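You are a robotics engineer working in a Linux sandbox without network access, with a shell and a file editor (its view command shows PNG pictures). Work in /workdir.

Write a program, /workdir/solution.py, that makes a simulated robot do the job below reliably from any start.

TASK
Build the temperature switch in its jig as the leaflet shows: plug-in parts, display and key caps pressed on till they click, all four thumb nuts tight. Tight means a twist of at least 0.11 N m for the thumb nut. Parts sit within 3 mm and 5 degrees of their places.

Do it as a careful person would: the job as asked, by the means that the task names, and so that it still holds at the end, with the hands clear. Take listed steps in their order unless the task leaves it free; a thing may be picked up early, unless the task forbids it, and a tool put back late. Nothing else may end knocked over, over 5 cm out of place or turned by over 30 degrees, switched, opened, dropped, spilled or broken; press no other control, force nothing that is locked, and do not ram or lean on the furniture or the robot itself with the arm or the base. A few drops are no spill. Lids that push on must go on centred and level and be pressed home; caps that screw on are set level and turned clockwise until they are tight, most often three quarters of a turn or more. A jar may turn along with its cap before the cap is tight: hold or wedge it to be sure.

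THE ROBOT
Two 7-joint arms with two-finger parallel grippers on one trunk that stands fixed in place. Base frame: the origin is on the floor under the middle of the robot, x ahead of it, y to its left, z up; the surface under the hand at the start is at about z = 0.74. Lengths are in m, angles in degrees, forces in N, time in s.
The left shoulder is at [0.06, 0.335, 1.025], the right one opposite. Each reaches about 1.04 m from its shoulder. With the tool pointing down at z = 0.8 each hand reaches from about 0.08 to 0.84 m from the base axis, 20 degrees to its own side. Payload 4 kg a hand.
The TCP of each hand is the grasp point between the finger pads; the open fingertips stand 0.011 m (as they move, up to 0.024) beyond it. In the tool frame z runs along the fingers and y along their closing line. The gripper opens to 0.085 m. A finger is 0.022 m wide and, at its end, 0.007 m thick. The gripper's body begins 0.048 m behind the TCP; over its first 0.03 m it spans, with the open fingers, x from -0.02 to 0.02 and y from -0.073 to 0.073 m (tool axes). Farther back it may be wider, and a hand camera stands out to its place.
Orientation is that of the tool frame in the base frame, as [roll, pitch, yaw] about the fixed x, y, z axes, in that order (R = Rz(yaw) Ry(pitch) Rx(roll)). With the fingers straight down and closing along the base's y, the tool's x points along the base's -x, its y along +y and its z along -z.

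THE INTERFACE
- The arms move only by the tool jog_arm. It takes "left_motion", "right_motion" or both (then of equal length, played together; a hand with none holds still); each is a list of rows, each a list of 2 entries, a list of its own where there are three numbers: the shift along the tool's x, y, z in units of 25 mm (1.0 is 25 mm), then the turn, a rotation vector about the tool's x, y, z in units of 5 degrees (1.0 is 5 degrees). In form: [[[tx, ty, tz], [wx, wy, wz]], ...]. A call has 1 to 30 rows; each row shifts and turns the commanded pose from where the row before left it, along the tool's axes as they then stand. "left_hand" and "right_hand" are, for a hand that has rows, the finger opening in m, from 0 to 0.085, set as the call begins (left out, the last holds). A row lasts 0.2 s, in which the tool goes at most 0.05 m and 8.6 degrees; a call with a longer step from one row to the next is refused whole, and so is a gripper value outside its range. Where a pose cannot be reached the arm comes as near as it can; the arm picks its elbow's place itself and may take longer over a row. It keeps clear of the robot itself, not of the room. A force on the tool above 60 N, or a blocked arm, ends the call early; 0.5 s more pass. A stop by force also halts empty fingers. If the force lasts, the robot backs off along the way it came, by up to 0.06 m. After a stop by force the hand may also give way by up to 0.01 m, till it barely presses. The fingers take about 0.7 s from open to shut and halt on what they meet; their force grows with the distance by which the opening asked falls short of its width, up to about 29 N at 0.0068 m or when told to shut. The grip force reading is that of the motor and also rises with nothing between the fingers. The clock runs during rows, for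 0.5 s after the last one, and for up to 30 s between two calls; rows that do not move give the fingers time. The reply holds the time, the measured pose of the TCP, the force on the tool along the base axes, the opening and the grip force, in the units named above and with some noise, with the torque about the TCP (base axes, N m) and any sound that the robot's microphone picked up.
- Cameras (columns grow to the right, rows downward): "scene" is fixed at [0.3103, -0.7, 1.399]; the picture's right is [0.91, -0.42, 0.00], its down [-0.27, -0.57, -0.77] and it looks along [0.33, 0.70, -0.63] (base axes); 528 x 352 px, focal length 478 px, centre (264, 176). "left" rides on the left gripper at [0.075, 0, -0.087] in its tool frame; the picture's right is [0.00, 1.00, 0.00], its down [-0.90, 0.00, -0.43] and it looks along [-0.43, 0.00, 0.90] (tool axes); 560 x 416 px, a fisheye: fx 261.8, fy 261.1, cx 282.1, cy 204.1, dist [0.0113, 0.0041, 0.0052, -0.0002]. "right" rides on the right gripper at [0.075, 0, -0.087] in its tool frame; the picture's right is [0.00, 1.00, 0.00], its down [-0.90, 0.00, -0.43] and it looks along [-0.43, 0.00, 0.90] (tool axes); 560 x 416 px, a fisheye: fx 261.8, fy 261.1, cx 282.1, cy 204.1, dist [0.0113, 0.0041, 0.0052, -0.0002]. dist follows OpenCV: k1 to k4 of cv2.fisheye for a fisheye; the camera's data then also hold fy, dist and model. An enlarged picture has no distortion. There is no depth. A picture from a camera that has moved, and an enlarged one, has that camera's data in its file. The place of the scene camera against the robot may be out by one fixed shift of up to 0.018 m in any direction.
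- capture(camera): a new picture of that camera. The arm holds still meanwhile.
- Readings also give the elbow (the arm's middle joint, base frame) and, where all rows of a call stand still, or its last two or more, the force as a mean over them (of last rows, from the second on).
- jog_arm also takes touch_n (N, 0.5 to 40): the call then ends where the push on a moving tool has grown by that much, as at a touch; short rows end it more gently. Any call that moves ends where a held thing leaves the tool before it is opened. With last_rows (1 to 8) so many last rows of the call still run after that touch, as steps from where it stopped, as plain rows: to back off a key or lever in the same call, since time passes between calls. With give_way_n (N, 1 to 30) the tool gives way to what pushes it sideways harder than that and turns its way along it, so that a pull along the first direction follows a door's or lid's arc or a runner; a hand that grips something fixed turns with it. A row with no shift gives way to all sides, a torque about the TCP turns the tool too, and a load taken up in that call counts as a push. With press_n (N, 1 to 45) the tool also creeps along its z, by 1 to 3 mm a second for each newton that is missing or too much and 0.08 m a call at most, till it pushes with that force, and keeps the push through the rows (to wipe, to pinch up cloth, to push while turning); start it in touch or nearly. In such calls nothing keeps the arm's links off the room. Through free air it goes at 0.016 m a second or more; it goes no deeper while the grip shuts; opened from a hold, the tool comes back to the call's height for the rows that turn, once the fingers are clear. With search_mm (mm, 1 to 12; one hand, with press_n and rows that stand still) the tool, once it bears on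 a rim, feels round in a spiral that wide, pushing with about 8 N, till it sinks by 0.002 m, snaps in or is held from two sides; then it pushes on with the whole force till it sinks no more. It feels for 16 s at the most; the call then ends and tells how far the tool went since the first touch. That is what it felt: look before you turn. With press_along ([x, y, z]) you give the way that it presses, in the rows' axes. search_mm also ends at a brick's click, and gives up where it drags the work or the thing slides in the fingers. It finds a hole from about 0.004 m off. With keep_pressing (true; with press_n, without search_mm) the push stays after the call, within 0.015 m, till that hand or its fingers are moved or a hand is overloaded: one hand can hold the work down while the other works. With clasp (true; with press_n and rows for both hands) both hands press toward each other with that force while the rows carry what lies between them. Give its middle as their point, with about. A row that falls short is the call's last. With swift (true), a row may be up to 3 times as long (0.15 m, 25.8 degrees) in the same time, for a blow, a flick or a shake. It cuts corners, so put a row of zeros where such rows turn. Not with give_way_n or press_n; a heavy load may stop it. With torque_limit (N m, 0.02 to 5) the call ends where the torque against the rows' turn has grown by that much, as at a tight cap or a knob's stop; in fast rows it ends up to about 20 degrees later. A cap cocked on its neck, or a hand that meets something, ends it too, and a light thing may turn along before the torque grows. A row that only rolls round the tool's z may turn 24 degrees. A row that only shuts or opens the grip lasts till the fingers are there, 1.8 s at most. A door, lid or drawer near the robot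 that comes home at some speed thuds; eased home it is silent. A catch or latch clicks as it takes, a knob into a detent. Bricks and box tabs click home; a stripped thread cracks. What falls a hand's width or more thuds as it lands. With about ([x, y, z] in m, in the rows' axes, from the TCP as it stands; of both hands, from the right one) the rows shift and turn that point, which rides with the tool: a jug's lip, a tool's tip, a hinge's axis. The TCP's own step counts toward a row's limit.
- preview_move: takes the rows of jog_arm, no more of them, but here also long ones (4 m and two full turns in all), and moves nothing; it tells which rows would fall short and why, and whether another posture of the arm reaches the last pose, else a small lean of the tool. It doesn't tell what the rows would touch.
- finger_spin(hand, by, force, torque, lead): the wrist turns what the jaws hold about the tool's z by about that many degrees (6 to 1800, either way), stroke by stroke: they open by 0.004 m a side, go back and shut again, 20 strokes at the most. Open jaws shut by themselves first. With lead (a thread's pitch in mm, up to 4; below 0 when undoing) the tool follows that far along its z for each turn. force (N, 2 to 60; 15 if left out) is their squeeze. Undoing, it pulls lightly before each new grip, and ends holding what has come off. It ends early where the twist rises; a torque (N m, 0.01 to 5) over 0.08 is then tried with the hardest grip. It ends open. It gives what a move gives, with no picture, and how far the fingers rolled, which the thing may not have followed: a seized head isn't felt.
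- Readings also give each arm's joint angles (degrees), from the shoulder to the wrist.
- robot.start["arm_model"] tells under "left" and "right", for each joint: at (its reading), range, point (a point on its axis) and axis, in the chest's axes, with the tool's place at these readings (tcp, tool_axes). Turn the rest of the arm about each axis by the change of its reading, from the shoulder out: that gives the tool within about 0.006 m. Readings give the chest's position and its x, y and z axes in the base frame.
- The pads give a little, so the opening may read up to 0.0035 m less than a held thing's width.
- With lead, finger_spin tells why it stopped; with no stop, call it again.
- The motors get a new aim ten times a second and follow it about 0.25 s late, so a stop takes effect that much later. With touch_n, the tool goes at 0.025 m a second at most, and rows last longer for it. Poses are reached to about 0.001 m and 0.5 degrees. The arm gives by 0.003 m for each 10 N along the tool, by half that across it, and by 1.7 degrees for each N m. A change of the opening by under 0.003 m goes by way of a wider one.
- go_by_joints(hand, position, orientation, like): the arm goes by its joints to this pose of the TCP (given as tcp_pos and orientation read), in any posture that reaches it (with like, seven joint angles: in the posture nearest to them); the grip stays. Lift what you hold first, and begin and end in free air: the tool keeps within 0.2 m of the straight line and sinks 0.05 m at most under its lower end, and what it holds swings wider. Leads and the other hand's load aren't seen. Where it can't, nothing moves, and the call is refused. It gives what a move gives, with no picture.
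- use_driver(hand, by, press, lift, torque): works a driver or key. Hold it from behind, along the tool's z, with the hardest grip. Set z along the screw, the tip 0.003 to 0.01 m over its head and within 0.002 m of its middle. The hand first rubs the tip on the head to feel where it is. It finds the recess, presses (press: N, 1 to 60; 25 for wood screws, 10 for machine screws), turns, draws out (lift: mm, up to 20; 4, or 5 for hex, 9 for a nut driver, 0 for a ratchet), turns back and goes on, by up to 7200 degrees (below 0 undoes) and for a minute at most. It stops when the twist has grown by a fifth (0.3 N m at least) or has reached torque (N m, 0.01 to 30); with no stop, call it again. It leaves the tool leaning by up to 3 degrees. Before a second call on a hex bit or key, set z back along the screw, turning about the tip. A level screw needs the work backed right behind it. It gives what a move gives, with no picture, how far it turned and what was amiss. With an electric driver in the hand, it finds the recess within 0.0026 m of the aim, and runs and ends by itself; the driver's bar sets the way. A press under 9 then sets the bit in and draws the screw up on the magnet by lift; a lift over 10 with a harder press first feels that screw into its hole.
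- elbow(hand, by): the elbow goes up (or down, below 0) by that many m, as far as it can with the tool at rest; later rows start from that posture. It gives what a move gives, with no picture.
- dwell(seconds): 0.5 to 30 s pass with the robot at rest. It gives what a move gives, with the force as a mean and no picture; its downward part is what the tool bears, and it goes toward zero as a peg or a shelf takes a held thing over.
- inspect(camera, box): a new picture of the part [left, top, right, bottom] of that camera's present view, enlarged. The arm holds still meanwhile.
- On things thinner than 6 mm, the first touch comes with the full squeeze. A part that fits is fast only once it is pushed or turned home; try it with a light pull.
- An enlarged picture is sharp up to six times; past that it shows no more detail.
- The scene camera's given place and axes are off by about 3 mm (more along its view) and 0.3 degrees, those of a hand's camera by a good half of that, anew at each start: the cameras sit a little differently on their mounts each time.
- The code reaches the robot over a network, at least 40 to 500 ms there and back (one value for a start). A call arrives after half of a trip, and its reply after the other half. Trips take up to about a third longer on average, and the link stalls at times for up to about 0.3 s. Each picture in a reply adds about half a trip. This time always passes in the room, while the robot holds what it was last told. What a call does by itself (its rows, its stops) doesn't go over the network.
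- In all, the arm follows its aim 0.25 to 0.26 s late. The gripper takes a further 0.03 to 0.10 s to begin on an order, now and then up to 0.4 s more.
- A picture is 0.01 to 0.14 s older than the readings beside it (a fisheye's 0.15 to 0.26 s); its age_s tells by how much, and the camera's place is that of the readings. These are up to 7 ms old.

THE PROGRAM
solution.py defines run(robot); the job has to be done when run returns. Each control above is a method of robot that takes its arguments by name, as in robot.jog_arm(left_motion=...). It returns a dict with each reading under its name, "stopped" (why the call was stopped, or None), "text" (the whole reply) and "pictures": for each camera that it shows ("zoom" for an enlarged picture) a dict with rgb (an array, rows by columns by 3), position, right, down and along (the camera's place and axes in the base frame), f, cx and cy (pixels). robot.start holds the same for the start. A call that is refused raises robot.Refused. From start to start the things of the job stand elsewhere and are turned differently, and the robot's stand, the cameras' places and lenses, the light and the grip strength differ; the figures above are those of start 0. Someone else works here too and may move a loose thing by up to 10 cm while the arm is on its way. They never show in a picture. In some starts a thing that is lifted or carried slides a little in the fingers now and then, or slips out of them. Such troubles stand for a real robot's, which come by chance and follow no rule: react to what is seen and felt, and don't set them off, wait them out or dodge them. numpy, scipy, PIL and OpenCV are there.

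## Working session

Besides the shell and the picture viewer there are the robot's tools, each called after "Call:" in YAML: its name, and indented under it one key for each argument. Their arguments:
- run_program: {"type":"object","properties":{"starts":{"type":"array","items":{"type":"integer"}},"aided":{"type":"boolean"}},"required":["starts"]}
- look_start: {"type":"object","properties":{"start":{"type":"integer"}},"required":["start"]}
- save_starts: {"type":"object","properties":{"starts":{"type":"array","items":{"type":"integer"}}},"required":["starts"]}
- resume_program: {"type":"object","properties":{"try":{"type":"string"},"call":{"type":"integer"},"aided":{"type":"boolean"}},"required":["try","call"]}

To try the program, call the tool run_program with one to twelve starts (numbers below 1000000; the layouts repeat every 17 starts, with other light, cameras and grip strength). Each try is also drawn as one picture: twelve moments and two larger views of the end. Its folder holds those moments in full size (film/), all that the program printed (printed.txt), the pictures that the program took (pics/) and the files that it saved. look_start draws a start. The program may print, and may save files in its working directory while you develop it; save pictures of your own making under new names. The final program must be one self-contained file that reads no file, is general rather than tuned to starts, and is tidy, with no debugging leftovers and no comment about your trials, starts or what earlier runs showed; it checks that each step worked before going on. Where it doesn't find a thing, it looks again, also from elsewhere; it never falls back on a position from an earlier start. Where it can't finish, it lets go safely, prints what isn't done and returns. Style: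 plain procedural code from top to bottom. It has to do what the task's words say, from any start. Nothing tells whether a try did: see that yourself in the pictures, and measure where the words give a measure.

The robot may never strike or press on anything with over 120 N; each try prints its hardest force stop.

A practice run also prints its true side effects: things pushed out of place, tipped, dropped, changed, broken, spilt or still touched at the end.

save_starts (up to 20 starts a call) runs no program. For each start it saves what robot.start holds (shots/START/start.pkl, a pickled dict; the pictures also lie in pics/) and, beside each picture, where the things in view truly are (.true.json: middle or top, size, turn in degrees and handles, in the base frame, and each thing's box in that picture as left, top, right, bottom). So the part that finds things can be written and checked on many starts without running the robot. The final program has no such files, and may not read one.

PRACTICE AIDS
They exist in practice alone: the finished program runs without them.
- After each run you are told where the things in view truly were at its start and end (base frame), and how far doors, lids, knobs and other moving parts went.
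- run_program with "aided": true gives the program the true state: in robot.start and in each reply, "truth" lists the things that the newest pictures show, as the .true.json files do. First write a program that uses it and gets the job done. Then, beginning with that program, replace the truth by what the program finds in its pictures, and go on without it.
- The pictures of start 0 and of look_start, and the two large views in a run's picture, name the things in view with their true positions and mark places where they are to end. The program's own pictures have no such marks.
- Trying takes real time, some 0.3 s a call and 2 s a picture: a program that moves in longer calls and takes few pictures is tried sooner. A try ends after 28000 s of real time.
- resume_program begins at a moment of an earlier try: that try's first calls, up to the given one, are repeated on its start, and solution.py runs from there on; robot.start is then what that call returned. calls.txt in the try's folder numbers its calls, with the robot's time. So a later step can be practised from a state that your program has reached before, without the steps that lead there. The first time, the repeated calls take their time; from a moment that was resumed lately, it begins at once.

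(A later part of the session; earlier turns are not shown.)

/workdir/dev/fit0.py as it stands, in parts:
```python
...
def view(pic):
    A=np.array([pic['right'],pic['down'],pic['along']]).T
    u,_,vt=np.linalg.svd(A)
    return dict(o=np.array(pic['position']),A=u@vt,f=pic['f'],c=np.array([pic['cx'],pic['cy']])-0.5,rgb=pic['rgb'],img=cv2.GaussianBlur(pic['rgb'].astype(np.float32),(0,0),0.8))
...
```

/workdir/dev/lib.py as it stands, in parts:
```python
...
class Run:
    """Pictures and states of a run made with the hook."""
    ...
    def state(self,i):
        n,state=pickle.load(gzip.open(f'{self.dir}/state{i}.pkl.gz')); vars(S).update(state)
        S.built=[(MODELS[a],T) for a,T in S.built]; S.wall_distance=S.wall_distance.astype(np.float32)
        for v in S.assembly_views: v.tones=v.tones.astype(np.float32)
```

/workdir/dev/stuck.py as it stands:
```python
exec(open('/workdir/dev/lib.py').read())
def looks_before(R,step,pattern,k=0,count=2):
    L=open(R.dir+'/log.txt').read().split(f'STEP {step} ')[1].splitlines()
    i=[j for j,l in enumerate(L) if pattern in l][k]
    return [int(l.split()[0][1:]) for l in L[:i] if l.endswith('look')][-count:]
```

Call:
run_program:
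  starts: [1,8,10,13,35,49,9,46]
  aided: true

```text
start 1: the program ran to its end; ended at 1638 s after 626 calls; force stops 0; side effects: none; picture: runs/035_start1/film.png
truly, at the start (base frame, m): power board middle [0.58, 0.23, 0.763], turned -90.0 degrees; board pillar middle [0.486, -0.032, 0.762], turned 159.0 degrees; board pillar middle [0.765, 0.074, 0.762], turned -21.0 degrees; board pillar middle [0.593, -0.194, 0.762], turned 88.0 degrees; board pillar middle [0.591, -0.225, 0.762], turned -176.0 degrees; display board middle [0.664, 0.23, 0.765], turned -90.0 degrees; case cover middle [0.756, 0.353, 0.771], turned 15.0 degrees; plug-in relay middle [0.587, 0.419, 0.759], turned 97.0 degrees; blade fuse middle [0.727, 0.201, 0.76], turned 94.0 degrees; buzzer middle [0.667, -0.005, 0.758], turned -75.0 degrees; output connector middle [0.722, 0.127, 0.759], turned 77.0 degrees; display module middle [0.548, -0.047, 0.757], turned -114.0 degrees; key cap middle [0.809, -0.204, 0.746], turned 127.0 degrees; key cap middle [0.516, 0.217, 0.757], turned 146.0 degrees; key cap middle [0.59, -0.139, 0.757], turned -13.0 degrees; key cap middle [0.716, -0.182, 0.757], turned 54.0 degrees
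truly, at the end (base frame, m): power board middle [0.591, 0.072, 0.765], turned -90.0 degrees; board pillar middle [0.612, 0.019, 0.775], turned 175.0 degrees; board pillar middle [0.57, 0.123, 0.775], turned -35.0 degrees; board pillar middle [0.612, 0.123, 0.775], turned -143.0 degrees; board pillar middle [0.571, 0.019, 0.775], turned -163.0 degrees; display board middle [0.591, 0.072, 0.79], turned -90.0 degrees; case cover middle [0.756, 0.353, 0.771], turned 15.0 degrees; plug-in relay middle [0.591, 0.107, 0.772], turned -90.0 degrees; blade fuse middle [0.591, 0.083, 0.773], turned 90.0 degrees; buzzer middle [0.591, 0.061, 0.771], turned -102.0 degrees; output connector middle [0.591, 0.037, 0.772], turned 90.0 degrees; display module middle [0.548, -0.047, 0.757], turned -114.0 degrees; key cap middle [0.809, -0.204, 0.746], turned 127.0 degrees; key cap middle [0.516, 0.217, 0.757], turned 146.0 degrees; key cap middle [0.59, -0.139, 0.757], turned -13.0 degrees; key cap middle [0.591, 0.041, 0.793], turned -173.0 degrees
Not done: green cap, yellow cap, blue cap, red cap, display, cover, nut, nut, nut, nut

start 8: the program ran to its end; ended at 1993 s after 744 calls; force stops 0; side effects: none; picture: runs/035_start8/film.png
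truly, at the start (base frame, m): power board middle [0.58, 0.13, 0.763], turned -90.0 degrees; board pillar middle [0.721, -0.095, 0.762], turned 131.0 degrees; board pillar middle [0.494, -0.098, 0.762], turned 47.0 degrees; board pillar middle [0.537, -0.059, 0.762], turned -138.0 degrees; board pillar middle [0.53, -0.032, 0.762], turned -145.0 degrees; display board middle [0.664, 0.13, 0.765], turned -90.0 degrees; case cover middle [0.755, 0.13, 0.771], turned -90.0 degrees; plug-in relay middle [0.695, 0.295, 0.759], turned -30.0 degrees; blade fuse middle [0.763, 0.246, 0.76], turned -42.0 degrees; buzzer middle [0.594, 0.314, 0.758], turned -68.0 degrees; output connector middle [0.575, 0.216, 0.759], turned 147.0 degrees; display module middle [0.68, -0.035, 0.757], turned 57.0 degrees; key cap middle [0.516, -0.157, 0.757], turned 64.0 degrees; key cap middle [0.596, -0.127, 0.757], turned -157.0 degrees; key cap middle [0.755, -0.257, 0.757], turned -25.0 degrees; key cap middle [0.499, 0.077, 0.757], turned 28.0 degrees
truly, at the end (base frame, m): power board middle [0.59, -0.031, 0.765], turned -90.0 degrees; board pillar middle [0.61, 0.022, 0.775], turned -102.0 degrees; board pillar middle [0.57, 0.022, 0.775], turned 117.0 degrees; board pillar middle [0.611, -0.082, 0.775], turned 28.0 degrees; board pillar middle [0.57, -0.082, 0.775], turned 60.0 degrees; display board middle [0.664, 0.13, 0.765], turned -90.0 degrees; case cover middle [0.755, 0.13, 0.771], turned -90.0 degrees; plug-in relay middle [0.589, 0.004, 0.772], turned -90.0 degrees; blade fuse middle [0.589, -0.02, 0.773], turned 90.0 degrees; buzzer middle [0.59, -0.042, 0.771], turned 63.0 degrees; output connector middle [0.59, -0.066, 0.772], turned 90.0 degrees; display module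 middle [0.68, -0.035, 0.757], turned 57.0 degrees; key cap middle [0.516, -0.157, 0.757], turned 64.0 degrees; key cap middle [0.588, -0.175, 0.757], turned 47.0 degrees; key cap middle [0.755, -0.257, 0.757], turned -25.0 degrees; key cap middle [0.499, 0.077, 0.757], turned 28.0 degrees
Not done: display board, green cap, yellow cap, blue cap, red cap, display, cover, nut, nut, nut, nut

start 10: the program ran to its end; ended at 3611 s after 1305 calls; force stops 0; side effects: none; picture: runs/035_start10/film.png
truly, at the start (base frame, m): power board middle [0.58, 0.08, 0.763], turned -90.0 degrees; board pillar middle [0.706, -0.311, 0.762], turned 65.0 degrees; board pillar middle [0.647, -0.126, 0.762], turned -32.0 degrees; board pillar middle [0.547, 0.0, 0.762], turned -18.0 degrees; board pillar middle [0.616, -0.4, 0.762], turned 119.0 degrees; display board middle [0.664, 0.08, 0.765], turned -90.0 degrees; case cover middle [0.755, 0.08, 0.771], turned -90.0 degrees; plug-in relay middle [0.662, 0.276, 0.759], turned 141.0 degrees; blade fuse middle [0.51, 0.107, 0.76], turned -135.0 degrees; buzzer middle [0.683, 0.19, 0.758], turned -177.0 degrees; output connector middle [0.517, -0.013, 0.759], turned 97.0 degrees; display module middle [0.765, -0.249, 0.757], turned 33.0 degrees; key cap middle [0.667, -0.063, 0.757], turned 160.0 degrees; key cap middle [0.569, -0.29, 0.757], turned 165.0 degrees; key cap middle [0.575, -0.26, 0.757], turned 153.0 degrees; key cap middle [0.504, -0.23, 0.757], turned -5.0 degrees
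truly, at the end (base frame, m): power board middle [0.59, -0.079, 0.765], turned -89.0 degrees; board pillar middle [0.57, -0.131, 0.775], turned 82.0 degrees; board pillar middle [0.611, -0.131, 0.775], turned -89.0 degrees; board pillar middle [0.569, -0.027, 0.775], turned -8.0 degrees; board pillar middle [0.61, -0.027, 0.775], turned 140.0 degrees; display board middle [0.59, -0.079, 0.79], turned -89.0 degrees; case cover middle [0.59, -0.08, 0.777], turned -90.0 degrees; blade fuse middle [0.59, -0.068, 0.773], turned -89.0 degrees; buzzer middle [0.591, -0.09, 0.771], turned 68.0 degrees; output connector middle [0.591, -0.114, 0.772], turned 91.0 degrees; display module middle [0.59, -0.079, 0.793], turned 90.0 degrees; key cap middle [0.601, -0.045, 0.797], turned 66.0 degrees; key cap middle [0.578, -0.045, 0.797], turned 56.0 degrees; key cap middle [0.602, -0.113, 0.797], turned -129.0 degrees; key cap middle [0.579, -0.113, 0.797], turned -15.0 degrees; thumb nut middle [0.61, -0.027, 0.803], turned 6.0 degrees
The temperature switch is built.

start 13: the program ran to its end; ended at 1904 s after 718 calls; force stops 0; side effects: none; picture: runs/035_start13/film.png
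truly, at the start (base frame, m): power board middle [0.58, 0.18, 0.763], turned -90.0 degrees; board pillar middle [0.651, -0.32, 0.762], turned 114.0 degrees; board pillar middle [0.576, -0.077, 0.762], turned -114.0 degrees; board pillar middle [0.651, -0.011, 0.762], turned 99.0 degrees; board pillar middle [0.715, -0.115, 0.762], turned -171.0 degrees; display board middle [0.664, 0.18, 0.765], turned -90.0 degrees; case cover middle [0.755, 0.18, 0.771], turned -90.0 degrees; plug-in relay middle [0.51, 0.136, 0.759], turned -174.0 degrees; blade fuse middle [0.816, 0.254, 0.749], turned 31.0 degrees; buzzer middle [0.588, 0.38, 0.758], turned -45.0 degrees; output connector middle [0.74, 0.345, 0.759], turned -119.0 degrees; display module middle [0.561, -0.123, 0.757], turned 3.0 degrees; key cap middle [0.738, 0.07, 0.757], turned 90.0 degrees; key cap middle [0.732, -0.186, 0.757], turned 58.0 degrees; key cap middle [0.673, -0.179, 0.757], turned -155.0 degrees; key cap middle [0.688, -0.003, 0.757], turned 133.0 degrees
truly, at the end (base frame, m): power board middle [0.59, 0.02, 0.765], turned -90.0 degrees; board pillar middle [0.569, -0.032, 0.775], turned 7.0 degrees; board pillar middle [0.611, -0.031, 0.775], turned -27.0 degrees; board pillar middle [0.61, 0.073, 0.775], turned -133.0 degrees; board pillar middle [0.569, 0.073, 0.775], turned -109.0 degrees; display board middle [0.664, 0.18, 0.765], turned -90.0 degrees; case cover middle [0.755, 0.18, 0.771], turned -90.0 degrees; plug-in relay middle [0.59, 0.055, 0.772], turned -90.0 degrees; blade fuse middle [0.59, 0.031, 0.773], turned 90.0 degrees; buzzer middle [0.59, 0.009, 0.771], turned -77.0 degrees; output connector middle [0.59, -0.015, 0.772], turned 89.0 degrees; display module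 middle [0.561, -0.123, 0.757], turned 3.0 degrees; key cap middle [0.738, 0.07, 0.757], turned 90.0 degrees; key cap middle [0.732, -0.186, 0.757], turned 58.0 degrees; key cap middle [0.673, -0.179, 0.757], turned -155.0 degrees; key cap middle [0.688, -0.003, 0.757], turned 133.0 degrees
Not done: display board, green cap, yellow cap, blue cap, red cap, display, cover, nut, nut, nut, nut

start 35: the program ran to its end; ended at 4312 s after 1607 calls; force stops 0; side effects: none; picture: runs/035_start35/film.png
truly, at the start (base frame, m): power board middle [0.58, 0.23, 0.763], turned -90.0 degrees; board pillar middle [0.486, -0.032, 0.762], turned 159.0 degrees; board pillar middle [0.765, 0.074, 0.762], turned -21.0 degrees; board pillar middle [0.593, -0.194, 0.762], turned 88.0 degrees; board pillar middle [0.591, -0.225, 0.762], turned -176.0 degrees; display board middle [0.664, 0.23, 0.765], turned -90.0 degrees; case cover middle [0.756, 0.353, 0.771], turned 15.0 degrees; plug-in relay middle [0.587, 0.419, 0.759], turned 97.0 degrees; blade fuse middle [0.727, 0.201, 0.76], turned 94.0 degrees; buzzer middle [0.667, -0.005, 0.758], turned -75.0 degrees; output connector middle [0.722, 0.127, 0.759], turned 77.0 degrees; display module middle [0.548, -0.047, 0.757], turned -114.0 degrees; key cap middle [0.809, -0.204, 0.746], turned 127.0 degrees; key cap middle [0.516, 0.217, 0.757], turned 146.0 degrees; key cap middle [0.59, -0.139, 0.757], turned -13.0 degrees; key cap middle [0.716, -0.182, 0.757], turned 54.0 degrees
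truly, at the end (base frame, m): power board middle [0.591, 0.069, 0.765], turned -89.0 degrees; board pillar middle [0.571, 0.017, 0.775], turned 68.0 degrees; board pillar middle [0.612, 0.018, 0.775], turned 60.0 degrees; board pillar middle [0.569, 0.121, 0.775], turned 176.0 degrees; board pillar middle [0.61, 0.122, 0.775], turned -48.0 degrees; display board middle [0.591, 0.069, 0.79], turned -89.0 degrees; case cover middle [0.591, 0.069, 0.777], turned -90.0 degrees; plug-in relay middle [0.59, 0.104, 0.772], turned -89.0 degrees; blade fuse middle [0.591, 0.08, 0.773], turned 90.0 degrees; buzzer middle [0.591, 0.058, 0.771], turned -114.0 degrees; output connector middle [0.591, 0.034, 0.772], turned 91.0 degrees; display module middle [0.591, 0.069, 0.793], turned -89.0 degrees; key cap middle [0.602, 0.103, 0.797], turned -101.0 degrees; key cap middle [0.579, 0.103, 0.797], turned 165.0 degrees; key cap middle [0.603, 0.036, 0.797], turned -85.0 degrees; key cap middle [0.58, 0.035, 0.797], turned 77.0 degrees
The temperature switch is built.

start 49: the program ran to its end; ended at 1853 s after 773 calls; force stops 0; side effects: none; picture: runs/035_start49/film.png
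truly, at the start (base frame, m): power board middle [0.58, 0.23, 0.763], turned -90.0 degrees; board pillar middle [0.5, 0.084, 0.762], turned 166.0 degrees; board pillar middle [0.751, 0.041, 0.762], turned 125.0 degrees; board pillar middle [0.598, -0.233, 0.762], turned 105.0 degrees; board pillar middle [0.63, -0.219, 0.762], turned -146.0 degrees; display board middle [0.664, 0.23, 0.765], turned -90.0 degrees; case cover middle [0.677, 0.412, 0.771], turned -22.0 degrees; plug-in relay middle [0.731, 0.244, 0.759], turned -113.0 degrees; blade fuse middle [0.779, 0.269, 0.76], turned -55.0 degrees; buzzer middle [0.704, 0.123, 0.758], turned 39.0 degrees; output connector middle [0.778, 0.095, 0.759], turned -140.0 degrees; display module middle [0.49, -0.062, 0.757], turned 103.0 degrees; key cap middle [0.756, 0.19, 0.757], turned -8.0 degrees; key cap middle [0.786, -0.076, 0.757], turned 168.0 degrees; key cap middle [0.644, -0.256, 0.757], turned -82.0 degrees; key cap middle [0.732, 0.077, 0.757], turned 117.0 degrees
truly, at the end (base frame, m): power board middle [0.59, 0.07, 0.765], turned -90.0 degrees; board pillar middle [0.61, 0.018, 0.775], turned 6.0 degrees; board pillar middle [0.569, 0.122, 0.775], turned -128.0 degrees; board pillar middle [0.569, 0.018, 0.775], turned -95.0 degrees; board pillar middle [0.611, 0.122, 0.775], turned -7.0 degrees; display board middle [0.664, 0.23, 0.765], turned -90.0 degrees; case cover middle [0.677, 0.412, 0.771], turned -22.0 degrees; plug-in relay middle [0.59, 0.105, 0.772], turned -90.0 degrees; blade fuse middle [0.59, 0.081, 0.773], turned -90.0 degrees; buzzer middle [0.59, 0.059, 0.771], turned 81.0 degrees; output connector middle [0.59, 0.035, 0.772], turned -90.0 degrees; display module middle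 [0.49, -0.062, 0.757], turned 103.0 degrees; key cap middle [0.756, 0.19, 0.757], turned -8.0 degrees; key cap middle [0.786, -0.076, 0.757], turned 168.0 degrees; key cap middle [0.644, -0.256, 0.757], turned -82.0 degrees; thumb nut middle [0.535, -0.139, 0.756], turned -133.0 degrees
Not done: display board, green cap, yellow cap, blue cap, red cap, display, cover, nut, nut, nut, nut

start 9: the program ran to its end; ended at 1797 s after 738 calls; force stops 0; side effects: none; picture: runs/035_start9/film.png
truly, at the start (base frame, m): power board middle [0.63, 0.08, 0.763], turned -90.0 degrees; board pillar middle [0.742, -0.214, 0.762], turned -152.0 degrees; board pillar middle [0.754, -0.306, 0.762], turned -17.0 degrees; board pillar middle [0.761, -0.42, 0.762], turned -67.0 degrees; board pillar middle [0.723, -0.041, 0.762], turned 4.0 degrees; display board middle [0.714, 0.08, 0.765], turned -90.0 degrees; case cover middle [0.805, 0.08, 0.771], turned -90.0 degrees; plug-in relay middle [0.764, -0.13, 0.759], turned 99.0 degrees; blade fuse middle [0.563, -0.089, 0.76], turned -85.0 degrees; buzzer middle [0.622, 0.164, 0.758], turned -84.0 degrees; output connector middle [0.863, 0.202, 0.748], turned 30.0 degrees; display module middle [0.565, 0.013, 0.757], turned 133.0 degrees; key cap middle [0.624, -0.273, 0.757], turned 71.0 degrees; key cap middle [0.628, -0.358, 0.757], turned 126.0 degrees; key cap middle [0.618, -0.325, 0.757], turned 125.0 degrees; key cap middle [0.71, -0.43, 0.757], turned -143.0 degrees
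truly, at the end (base frame, m): power board middle [0.64, -0.081, 0.765], turned -90.0 degrees; board pillar middle [0.66, -0.133, 0.775], turned 123.0 degrees; board pillar middle [0.619, -0.133, 0.775], turned 157.0 degrees; board pillar middle [0.62, -0.028, 0.775], turned -115.0 degrees; board pillar middle [0.661, -0.028, 0.775], turned -2.0 degrees; display board middle [0.714, 0.08, 0.765], turned -90.0 degrees; case cover middle [0.805, 0.08, 0.771], turned -90.0 degrees; plug-in relay middle [0.64, -0.046, 0.772], turned -90.0 degrees; blade fuse middle [0.64, -0.07, 0.773], turned -90.0 degrees; buzzer middle [0.64, -0.092, 0.771], turned 4.0 degrees; output connector middle [0.64, -0.116, 0.772], turned 90.0 degrees; display module middle [0.565, 0.013, 0.757], turned 133.0 degrees; key cap middle [0.624, -0.273, 0.757], turned 71.0 degrees; key cap middle [0.628, -0.358, 0.757], turned 126.0 degrees; key cap middle [0.618, -0.325, 0.757], turned 125.0 degrees; key cap middle [0.71, -0.43, 0.757], turned -143.0 degrees
Not done: display board, green cap, yellow cap, blue cap, red cap, display, cover, nut, nut, nut, nut

start 46: the program ran to its end; ended at 3883 s after 1289 calls; force stops 0; side effects: none; picture: runs/035_start46/film.png
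truly, at the start (base frame, m): power board middle [0.58, 0.23, 0.763], turned -90.0 degrees; board pillar middle [0.692, -0.26, 0.762], turned -178.0 degrees; board pillar middle [0.526, -0.011, 0.762], turned 23.0 degrees; board pillar middle [0.668, 0.033, 0.762], turned -137.0 degrees; board pillar middle [0.524, 0.041, 0.762], turned 41.0 degrees; display board middle [0.664, 0.23, 0.765], turned -90.0 degrees; case cover middle [0.672, 0.419, 0.771], turned -170.0 degrees; plug-in relay middle [0.524, 0.091, 0.759], turned -29.0 degrees; blade fuse middle [0.769, 0.16, 0.76], turned -22.0 degrees; buzzer middle [0.529, 0.216, 0.758], turned 118.0 degrees; output connector middle [0.489, 0.219, 0.759], turned -122.0 degrees; display module middle [0.636, -0.1, 0.757], turned -84.0 degrees; key cap middle [0.771, -0.218, 0.757], turned 4.0 degrees; key cap middle [0.782, -0.111, 0.757], turned -138.0 degrees; key cap middle [0.744, -0.109, 0.757], turned 65.0 degrees; key cap middle [0.743, -0.182, 0.757], turned 30.0 degrees
truly, at the end (base frame, m): power board middle [0.59, 0.071, 0.765], turned -90.0 degrees; board pillar middle [0.57, 0.019, 0.775], turned -152.0 degrees; board pillar middle [0.61, 0.123, 0.775], turned 125.0 degrees; board pillar middle [0.611, 0.019, 0.775], turned -131.0 degrees; board pillar middle [0.569, 0.123, 0.775], turned 60.0 degrees; display board middle [0.59, 0.071, 0.79], turned -89.0 degrees; case cover middle [0.59, 0.071, 0.777], turned -90.0 degrees; plug-in relay middle [0.589, 0.106, 0.772], turned -89.0 degrees; blade fuse middle [0.59, 0.082, 0.773], turned 91.0 degrees; buzzer middle [0.59, 0.06, 0.771], turned 63.0 degrees; output connector middle [0.59, 0.036, 0.772], turned -89.0 degrees; display module middle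 [0.59, 0.071, 0.793], turned 90.0 degrees; key cap middle [0.601, 0.105, 0.797], turned -87.0 degrees; key cap middle [0.578, 0.105, 0.798], turned 97.0 degrees; key cap middle [0.602, 0.037, 0.797], turned 42.0 degrees; key cap middle [0.579, 0.037, 0.797], turned -60.0 degrees
The temperature switch is built.
```

```bash
cd /workdir; for s in 1 8 10 13 35 49 9 46; do echo "== $s: drops $(grep -c DROP runs/035_start$s/log.txt) fails: $(grep '^END' runs/035_start$s/log.txt | grep False | tr '\n' ' ') mirage-picks $(grep -c 'pick_up.*False' runs/035_start$s/log.txt) charts $(grep -c '  chart' runs/035_start$s/log.txt)"; done; awk "/^STEP 10 /,/^END 10 /" runs/035_start1/log.txt | grep -v '^    #' | cut -c1-220 | head -70
```

```text
== 1: drops 1 fails: END 10 green cap False  mirage-picks 13 charts 3
== 8: drops 8 fails:  mirage-picks 0 charts 5
== 10: drops 10 fails:  mirage-picks 10 charts 3
== 13: drops 8 fails:  mirage-picks 0 charts 6
== 35: drops 10 fails:  mirage-picks 9 charts 7
== 49: drops 8 fails:  mirage-picks 2 charts 3
== 9: drops 8 fails:  mirage-picks 0 charts 8
== 46: drops 10 fails:  mirage-picks 0 charts 6
STEP 10 green cap call 309 t 668.4
  identify [5.0s] ['connector', 'green cap'] 2v at [ 715.75 -181.31  759.9 ] -> green cap 0.83 [ 716.33 -181.8   751.62] tilt 0.1 yaw -12.7
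  is_loose [0.0s] True 0.83 last 0.0
  examine [5.0s] green cap -> green cap [ 716.28 -182.05  750.9 ] tilt 0.0 yaw -24.1 TRUE [('key cap', [-0.3, 0.1, 0.2], 54.0, 0)]
  choose_grasp [0.1s] right cost 0.5 direct gap 19 w 10.8 [ 716.28 -182.05  778.86] lean [0. 0.] yaw -129.1
  pick_up [0.1s] True share 0.87 [ 0.04  0.   27.14] tilt 180.0 yaw 180.0
  DROP green cap [ 8.9  10.24] first 10
  changes_on_assembly [0.4s] [array([591.02,  37.81, 787.06]), array([608.89, 112.89, 760.63]), array([610.52,  69.08, 761.6 ])]
  identify [6.4s] ['green cap'] 2v at [591.02  37.81 787.06] -> green cap 0.82 [591.93  44.62 792.49] tilt 89.7 yaw -1.9
  identify [10.1s] ['green cap'] 4v at [591.02  37.81 787.06] -> green cap 0.69 [591.92  44.82 792.58] tilt 93.3 yaw 178.2
  is_loose [0.0s] False 0.69 last 0.43
  examine [16.7s] green cap -> NONE
  identify [7.7s] ['green cap'] 2v at [610.52  69.08 761.6 ] -> green cap 0.50 [610.68  63.35 761.59] tilt 29.8 yaw 0.4
  identify [14.2s] ['green cap'] 4v at [610.52  69.08 761.6 ] -> green cap 0.47 [603.64  90.7  772.43] tilt 98.3 yaw -90.4
  is_loose [0.0s] False 0.47 last 0.33
  examine [22.1s] green cap -> NONE
  identify [7.1s] ['green cap'] 2v at [608.89 112.89 760.63] -> green cap 0.54 [610.65  99.68 756.22] tilt 51.5 yaw 4.2
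  identify [17.4s] ['green cap'] 4v at [608.89 112.89 760.63] -> green cap 0.45 [612.61  92.24 762.2 ] tilt 137.3 yaw 13.0
  is_loose [0.1s] False 0.45 last 0.31
  examine [24.7s] green cap -> NONE
  identify [7.2s] ['green cap'] 2v at [588.35  46.49 803.05] -> green cap 0.79 [591.6   33.04 792.71] tilt 90.1 yaw 177.7
  identify [15.1s] ['green cap'] 4v at [588.35  46.49 803.05] -> green cap 0.61 [591.74  44.66 792.46] tilt 91.3 yaw -0.1
  is_loose [0.0s] False 0.61 last 0.43
  examine [22.5s] green cap -> NONE
  chart [2.8s] blu152(517,218) blu382(734,337) blu822(547,-47) dar10020(767,362) dar120(664,188) dar129(734,336) dar1434(768,363) dar148(582,188) dar2296(603,26) dar272(561,-53) dar332(441,498) dar700(560,-41) red138(804
  changes_on_assembly [0.4s] [array([591.04,  37.89, 787.49]), array([626.49,  99.15, 799.02]), array([609.51, 115.69, 759.66])]
  identify [6.4s] ['green cap'] 2v at [591.04  37.89 787.49] -> green cap 0.82 [591.83  44.74 792.27] tilt 90.5 yaw -1.6
  identify [11.2s] ['green cap'] 4v at [591.04  37.89 787.49] -> green cap 0.72 [591.81  44.83 792.49] tilt 93.2 yaw -1.7
  is_loose [0.0s] True 0.72 last 0.43
  examine [17.8s] green cap -> green cap [591.81  44.83 792.49] tilt 93.2 yaw -1.7 TRUE [('key cap', [-0.6, 0.1, -0.2], -3.0, 92)]
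  choose_grasp [2.0s] left cost 60.6 FETCH up [-0.01  0.34  0.94] gap 20 w 10.8 [591.35  30.12 813.37] lean [11.2 -0.4] yaw 88.2
  pick_up [0.1s] False share 0.84 
  changes_on_assembly [0.5s] [array([590.68,  37.95, 786.7 ]), array([626.95,  96.85, 799.73]), array([628.31, 120.6 , 789.76])]
  identify [7.9s] ['green cap'] 2v at [590.68  37.95 786.7 ] -> green cap 0.80 [591.8   44.58 792.4 ] tilt 88.1 yaw 178.6
  identify [11.9s] ['green cap'] 4v at [590.68  37.95 786.7 ] -> green cap 0.63 [591.73  44.84 792.87] tilt 93.6 yaw -1.7
  is_loose [0.0s] True 0.63 last 0.42
  examine [20.0s] green cap -> green cap [591.73  44.84 792.87] tilt 93.6 yaw -1.7 TRUE [('key cap', [-0.5, 0.1, 0.5], -3.0, 91)]
  choose_grasp [2.1s] right cost 67.9 FETCH up [-0.01  0.34  0.94] gap 20 w 10.8 [591.07  23.8  811.09] lean [53.6 -1.7] yaw 88.2
  pick_up [0.1s] False share 0.84 
  changes_on_assembly [0.4s] [array([590.67,  38.01, 787.23]), array([604.29,  74.48, 788.66]), array([626.46, 102.42, 800.46])]
  identify [7.1s] ['green cap'] 2v at [590.67  38.01 787.23] -> green cap 0.82 [591.38  45.13 792.6 ] tilt 91.6 yaw -2.1
  identify [10.7s] ['green cap'] 4v at [590.67  38.01 787.23] -> green cap 0.69 [591.33  45.21 792.85] tilt 93.6 yaw -2.2
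  is_loose [0.0s] True 0.69 last 0.43
  examine [18.0s] green cap -> green cap [591.33  45.21 792.85] tilt 93.6 yaw -2.2 TRUE [('key cap', [-0.1, -0.3, 0.5], -3.0, 91)]
  choose_grasp [2.0s] right cost 68.2 FETCH up [0.03 0.34 0.94] gap 20 w 10.8 [590.63  24.19 811.11] lean [53.5 -1.8] yaw -91.9
  pick_up [0.1s] False share 0.85 
  changes_on_assembly [0.3s] [array([590.79,  40.21, 781.9 ]), array([589.88,  94.38, 787.72]), array([626.35,  98.7 , 800.78])]
  identify [5.7s] ['green cap'] 2v at [590.79  40.21 781.9 ] -> green cap 0.83 [591.19  45.52 792.71] tilt 90.8 yaw -2.4
  identify [9.3s] ['green cap'] 4v at [590.79  40.21 781.9 ] -> green cap 0.66 [591.18  45.55 792.73] tilt 91.5 yaw -2.9
  is_loose [0.0s] True 0.66 last 0.26
  examine [15.2s] green cap -> green cap [591.18  45.55 792.73] tilt 91.5 yaw -2.9 TRUE [('key cap', [-0.9, 0.4, 0.4], -3.0, 91)]
  choose_grasp [1.9s] left cost 69.5 FETCH up [-0.01  0.34  0.94] gap 20 w 10.8 [590.52  32.42 814.68] lean [25.5 -1.3] yaw 87.1
  pick_up [0.1s] False share 0.78 
  changes_on_assembly [0.4s] [array([590.55,  40.5 , 781.61]), array([589.94,  96.49, 786.58]), array([610.97,  90.63, 762.31])]
  identify [6.9s] ['green cap'] 2v at [590.55  40.5  781.61] -> green cap 0.79 [590.8   33.95 792.97] tilt 89.6 yaw 177.6
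  identify [11.8s] ['green cap'] 4v at [590.55  40.5  781.61] -> green cap 0.71 [591.3   45.66 792.85] tilt 90.9 yaw 177.5
  is_loose [0.0s] True 0.71 last 0.28
  examine [18.9s] green cap -> green cap [591.3   45.66 792.85] tilt 90.9 yaw 177.5 TRUE [('key cap', [-1.0, 0.3, 0.2], -3.0, 91)]
  choose_grasp [2.2s] left cost 66.0 FETCH up [-0.02 -0.34  0.94] gap 20 w 10.8 [590.89  36.21 815.41] lean [ 8.9 -0.4] yaw 87.5
  pick_up [0.1s] False share 0.84 
  changes_on_assembly [0.3s] [array([590.58,  40.72, 781.09]), array([590.4 ,  98.16, 785.16]), array([609.38, 110.02, 762.78])]
  identify [6.1s] ['green cap'] 2v at [590.58  40.72 781.09] -> green cap 0.80 [590.38  46.17 792.55] tilt 88.4 yaw 1.0
  identify [13.2s] ['green cap'] 4v at [590.58  40.72 781.09] -> green cap 0.62 [590.42  34.59 792.22] tilt 87.3 yaw -178.9
  is_loose [0.0s] True 0.62 last 0.28
  examine [19.5s] green cap -> green cap [590.42  34.59 792.22] tilt 87.3 yaw -178.9 TRUE [('key cap', [-0.3, 0.5, -0.5], -1.0, 91)]
  choose_grasp [2.0s] left cost 59.3 FETCH up [-0.01  0.34  0.94] gap 20 w 10.8 [590.09  50.22 813.97] lean [-13.3  -0.3] yaw -88.8
  pick_up [0.1s] False share 0.8 
  changes_on_assembly [0.3s] [array([590.26,  39.21, 779.94]), array([591.33, 100.01, 780.33]), array([611.49,  64.01, 759.43])]
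  identify [5.5s] ['green cap'] 2v at [590.26  39.21 779.94] -> green cap 0.81 [590.45  43.96 792.62] tilt 90.5 yaw 2.6
  identify [9.6s] ['green cap'] 4v at [590.26  39.21 779.94] -> green cap 0.66 [590.18  44.06 792.89] tilt 93.5 yaw -176.2
```

```bash
cd /workdir; awk "/^STEP 10 /,/^END 10 /" runs/035_start1/log.txt | grep -B4 'pick_up.*False' | cut -c1-200 | head -36; for s in 10 35 49; do echo == $s; grep -E '^STEP|choose_grasp|pick_up.*False|examine.*-> [a-z]' runs/035_start$s/log.txt | awk '/^STEP/{st=$2" "$3" "$4} /examine/{e=$0} /choose_grasp/{g=$0} /pick_up/{print st; print e; print g; print $0}' | cut -c1-170 | paste - - - - | sed 's/  */ /g; s/\[[0-9.]*s\]//g' | cut -c1-330; done
```

```text
    #389 t923 l r6 {'left_hand': 19.8} [591.5  24.6 842.1] lean [11.3 -0.3] yaw 88.0 F[-0.1, 0.2, 0.1] w19.6 j[75.6, 54.5]  
    #390 t925 l r6 {'touch_n': 5} [591.   24.9 837.1] lean [11.3 -0.2] yaw 88.0 F[0.4, -0.5, 0.2] w19.6 j[75.0, 54.4]  
    #391 look
    #392 t927 l r8 {'touch_n': 4} [591.9  29.3 817.9] lean [11.3 -0.1] yaw 88.5 F[-0.5, -0.3, 1.1] w19.6 j[72.5, 53.9]  stopped in row 7 (left hand): TOUCH
  pick_up [0.1s] False share 0.84 
--
    #408 t984 r r5 {'right_hand': 19.8} [590.9 -12.2 856.8] lean [53.5 -2. ] yaw 87.9 F[0.3, 0.5, -0.1] w19.6 j[53.3, -49.0]  
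    #409 t987 r r9 {'touch_n': 5} [590.9   4.1 824.4] lean [53.5 -2. ] yaw 87.9 F[-1.0, 0.1, 0.2] w19.6 j[50.3, -45.8]  
    #410 look
    #411 t990 r r8 {'touch_n': 4} [591.4  20.4 813.7] lean [53.5 -1.9] yaw 88.0 F[-0.5, -0.8, 0.3] w19.6 j[48.8, -45.6]  stopped in row 7 (right hand): TOUCH
  pick_up [0.1s] False share 0.84 
--
    #428 t1050 r r16 {'right_hand': 19.8} [589.4  -3.2 840.6] lean [53.4 -1.7] yaw -91.8 F[-0.5, 0.1, 0.3] w19.6 j[33.9, 112.4]  
    #429 t1052 r r7 {'touch_n': 5} [589.1   4.8 824.7] lean [53.4 -1.6] yaw -91.7 F[-1.4, 0.0, 0.2] w19.6 j[32.1, 113.3]  
    #430 look
    #431 t1055 r r8 {'touch_n': 4} [590.3  20.7 813.9] lean [53.4 -1.6] yaw -91.7 F[-0.6, -0.5, -0.1] w19.6 j[30.6, 113.2]  stopped in row 7 (right hand): TOUCH
  pick_up [0.1s] False share 0.85 
--
    #446 t1103 l r10 {'left_hand': 19.8} [589.7  19.5 841.9] lean [25.5 -1.4] yaw 87.1 F[-1.0, -0.5, 0.7] w19.8 j[90.5, 52.0]  
    #447 t1104 l r6 {'touch_n': 5} [589.7  21.8 837.2] lean [25.4 -1.4] yaw 87.1 F[-0.7, 0.1, 0.7] w19.8 j[89.5, 51.8]  
    #448 look
    #449 t1107 l r8 {'touch_n': 4} [589.9  30.4 818.6] lean [25.4 -1.4] yaw 87.0 F[-0.3, -0.1, 0.6] w19.8 j[86.1, 51.3]  stopped in row 8 (left hand): TOUCH
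  pick_up [0.1s] False share 0.78 
--
    #465 look
    #466 t1158 l r8 {'touch_n': 4} [591.3  35.1 818.8] lean [ 9.2 -0.5] yaw 87.7 F[0.3, -0.3, 1.1] w19.8 j[69.0, 55.7]  stopped in row 8 (left hand): TOUCH
    #467 t1160 l r3 {'left_hand': 0.0} [591.5  34.7 820.6] lean [ 9.1 -0.6] yaw 87.7 F[-1.0, 0.5, 2.8] w0.1 j[69.0, 55.7]  
    #468 t1162 l r2 {'left_hand': 19.8} [591.5  35.  818.8] lean [ 9.1 -0.6] yaw 87.7 F[0.3, 1.2, 0.3] w20.3 j[68.8, 55.6]  
  pick_up [0.1s] False share 0.84 
--
    #484 look
    #485 t1216 l r8 {'touch_n': 4} [590.1  50.9 817. ] lean [-13.3  -0.3] yaw -88.7 F[-0.3, -0.5, 0.6] w20.0 j[55.6, -88.0]  stopped in row 7 (left hand): TOUCH
    #486 t1218 l r3 {'left_hand': 0.0} [590.9  50.9 819.5] lean [-13.4  -0.5] yaw -88.7 F[0.5, 0.8, 3.4] w0.0 j[55.7, -88.0]  
    #487 t1220 l r2 {'left_hand': 19.8} [589.7  50.9 817.1] lean [-13.6   0.2] yaw -89.0 F[-0.7, 0.4, 0.7] w19.9 j[56.1, -87.6]  
  pick_up [0.1s] False share 0.8 
--
== 10
12 blue cap	 examine  blue cap -> blue cap [588.22 -29.69 793.2 ] tilt 92.8 yaw 57.5 TRUE [('key cap', [-0.2, -0.1, 0.1], 57.0, 91)]	 choose_grasp  right cost 93.9 FETCH up [-0.03 0.34 0.94] gap 20 w 10.8 [598.84 -36.53 816.22] lean [14.5 22.5] yaw 147.2	 pick_up  False share 0.8 
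12 blue cap	 examine  blue cap -> blue cap [588.24 -29.53 793.14] tilt 91.6 yaw -124.6 TRUE [('key cap', [-0.2, -0.2, 0.0], 57.0, 91)]	 choose_grasp  right cost 115.7 FETCH up [-0.24 -0.25 0.94] gap 20 w 10.8 [599.85 -37.07 816.41] lean [14. 21.5] yaw -33.0	 pick_up  False share 0.92 
12 blue cap	 examine  blue cap -> blue cap [588.07 -29.59 793.03] tilt 91.7 yaw 55.6 TRUE [('key cap', [-0.0, -0.2, 0.2], 57.0, 91)]	 choose_grasp  right cost 136.2 FETCH up [0.23 0.26 0.94] gap 20 w 10.8 [596.31 -34.91 815.52] lean [5.3 8.2] yaw 147.1	 pick_up  False share 0.8 
12 blue cap	 examine  blue cap -> blue cap [587.93 -29.68 792.84] tilt 91.6 yaw 56.9 TRUE [('key cap', [0.1, -0.1, 0.3], 57.0, 91)]	 choose_grasp  right cost 161.8 FETCH up [0. 0.34 0.94] gap 20 w 10.8 [598.98 -36.89 814.76] lean [14. 21.5] yaw 146.9	 pick_up  False share 0.77 
12 blue cap	 examine  blue cap -> blue cap [587.9 -29.64 792.94] tilt 91.1 yaw 57.2 TRUE [('key cap', [0.1, -0.2, 0.2], 58.0, 91)]	 choose_grasp  right cost 174.6 FETCH up [0.04 0.34 0.94] gap 20 w 10.8 [599.37 -37. 816.32] lean [13.6 21.1] yaw -32.7	 pick_up  False share 0.94 
12 blue cap	 examine  blue cap -> blue cap [587.82 -29.82 792.61] tilt 90.9 yaw 57.3 TRUE [('key cap', [0.2, 0.0, 0.5], 58.0, 91)]	 choose_grasp  right cost 178.5 FETCH up [-0.04 0.34 0.94] gap 20 w 10.8 [604.52 -40.57 813.69] lean [4.8 7.5] yaw 147.2	 pick_up  False share 0.83 
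12 blue cap	 examine  blue cap -> blue cap [587.85 -29.58 792.91] tilt 91.3 yaw 56.9 TRUE [('key cap', [0.2, -0.2, 0.2], 58.0, 91)]	 choose_grasp  right cost 195.1 FETCH up [0.03 0.34 0.94] gap 20 w 10.8 [595.93 -34.82 815.44] lean [5.1 7.8] yaw 147.0	 pick_up  False share 0.8 
13 red cap	 examine  red cap -> red cap [588.19 -31.86 792.68] tilt 91.7 yaw -143.0 TRUE [('key cap', [0.4, 0.1, 0.5], 1.0, 91)]	 choose_grasp  right cost 187.5 FETCH up [-0.01 0.34 0.94] gap 20 w 10.8 [576.97 -16.92 813.69] lean [-7.8 -5.8] yaw -53.1	 pick_up  False share 0.78 
13 red cap	 examine  red cap -> red cap [588.33 -31.89 792.65] tilt 91.4 yaw 37.5 TRUE [('key cap', [0.3, 0.2, 0.5], 1.0, 91)]	 choose_grasp  right cost 201.6 FETCH up [ 0.01 -0.34 0.94] gap 20 w 10.8 [577.74 -18.05 814.64] lean [-32.9 -25.2] yaw -52.6	 pick_up  False share 0.74 
13 red cap	 examine  red cap -> red cap [588.32 -32.07 792.7 ] tilt 91.5 yaw -142.6 TRUE [('key cap', [0.3, 0.3, 0.5], -11.0, 91)]	 choose_grasp  right cost 202.3 FETCH up [-0.05 0.34 0.94] gap 20 w 10.8 [577.18 -17.37 815.78] lean [-33. -25.] yaw 127.2	 pick_up  False share 0.86 
== 35
11 yellow cap	 examine  yellow cap -> yellow cap [681.61 -20.9 756.19] tilt 90.9 yaw -116.1 TRUE [('key cap', [-0.3, 0.3, -0.1], 64.0, 91)]	 choose_grasp  right cost 98.7 FETCH up [0.03 0.34 0.94] gap 20 w 10.8 [662.4 -11.51 777.27] lean [-3.9 -8. ] yaw -26.0	 pick_up  False share 0.17 
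12 blue cap	 examine  blue cap -> blue cap [567.77 107.1 786.91] tilt 0.0 yaw -150.7 TRUE [('key cap', [-0.8, -0.1, 0.2], 172.0, 0)]	 choose_grasp  left cost 1.0 direct gap 19 w 10.8 [567.77 107.1 814.86] lean [-0. 0.] yaw 89.3	 pick_up  False share 0.79 
12 blue cap	 examine  blue cap -> blue cap [568. 106.98 787.27] tilt 0.0 yaw 37.7 TRUE [('key cap', [-1.0, 0.0, -0.2], 172.0, 0)]	 choose_grasp  left cost 1.4 direct gap 19 w 10.8 [568. 106.98 815.22] lean [-0. 0.] yaw 67.7	 pick_up  False share 0.83 
12 blue cap	 examine  blue cap -> blue cap [567.85 107.11 786.9 ] tilt 0.0 yaw 36.1 TRUE [('key cap', [0.1, -0.1, 0.2], 172.0, 0)]	 choose_grasp  left cost 2.0 direct gap 19 w 10.8 [567.85 107.11 814.85] lean [-0. 0.] yaw -113.9	 pick_up  False share 0.77 
12 blue cap	 examine  blue cap -> blue cap [568.16 106.78 786.95] tilt 0.0 yaw 34.5 TRUE [('key cap', [-0.2, 0.2, 0.1], 172.0, 0)]	 choose_grasp  left cost 2.8 direct gap 19 w 10.8 [568.16 106.78 814.9 ] lean [ 0. -0.] yaw -100.5	 pick_up  False share 0.77 
12 blue cap	 examine  blue cap -> blue cap [568.32 107.08 787.13] tilt 0.0 yaw -155.0 TRUE [('key cap', [-1.3, -0.1, -0.1], 172.0, 0)]	 choose_grasp  right cost 4.9 direct gap 19 w 10.8 [568.32 107.08 815.09] lean [-0. 0.] yaw -80.0	 pick_up  False share 0.73 
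12 blue cap	 examine  blue cap -> blue cap [567.29 106.28 787.41] tilt 0.0 yaw -144.9 TRUE [('key cap', [-0.3, 0.7, -0.3], 173.0, 0)]	 choose_grasp  left cost 3.4 direct gap 19 w 10.8 [567.29 106.28 815.36] lean [-0. 0.] yaw 50.1	 pick_up  False share 0.75 
12 blue cap	 examine  blue cap -> blue cap [567.29 106.02 787.19] tilt 0.0 yaw 35.6 TRUE [('key cap', [-0.3, -0.0, -0.1], 172.0, 0)]	 choose_grasp  left cost 3.7 direct gap 19 w 10.8 [567.29 106.02 815.14] lean [-0. 0.] yaw -129.4	 pick_up  False share 0.78 
12 blue cap	 examine  blue cap -> blue cap [567.24 106.59 786.74] tilt 0.0 yaw -166.6 TRUE [('key cap', [-0.2, 0.4, 0.3], 173.0, 0)]	 choose_grasp  left cost 2.7 direct gap 19 w 10.8 [567.24 106.59 814.69] lean [-0. 0.] yaw 103.4	 pick_up  False share 0.82 
== 49
4 relay call	 examine  relay -> relay [593.2 95.23 768.41] tilt 0.0 yaw -84.0 TRUE [('plug-in relay', [-0.2, -0.2, 0.2], -84.0, 0)]	 choose_grasp  left cost 29.3 direct gap 27 w 18.9 [593.2 95.23 799.33] lean [-0. 0.] yaw 96.0	 pick_up  False share 0.79 
8 pillar call	 examine  pillar -> pillar [580.8 16.39 768.4 ] tilt 83.9 yaw -132.4 TRUE [('board pillar', [0.2, 0.2, 0.4], 44.0, 95)]	 choose_grasp  right cost 165.5 FETCH up [0.01 0.17 0.98] gap 19 w 10.0 [558.45 37.02 790.91] lean [-12.1 -13.1] yaw -42.7	 pick_up  False share 0.77 
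```

```bash
cd /workdir; cat > /tmp/v.py <<'E'
exec(open('/workdir/dev/stuck.py').read())
R=Run('035_start1'); R.state(10)
ns=looks_before(R,10,'choose_grasp',1,4)+looks_before(R,10,'pick_up',1,1)+looks_before(R,10,'pick_up',2,1)
ims=[cv2.resize(R.view(n).rgb[...,::-1],(480,480)) for n in ns]
cv2.imwrite('/tmp/a.png',np.vstack([np.hstack(ims[:3]),np.hstack(ims[3:])]))
E
python3 /tmp/v.py
```

```text
(no output)
```

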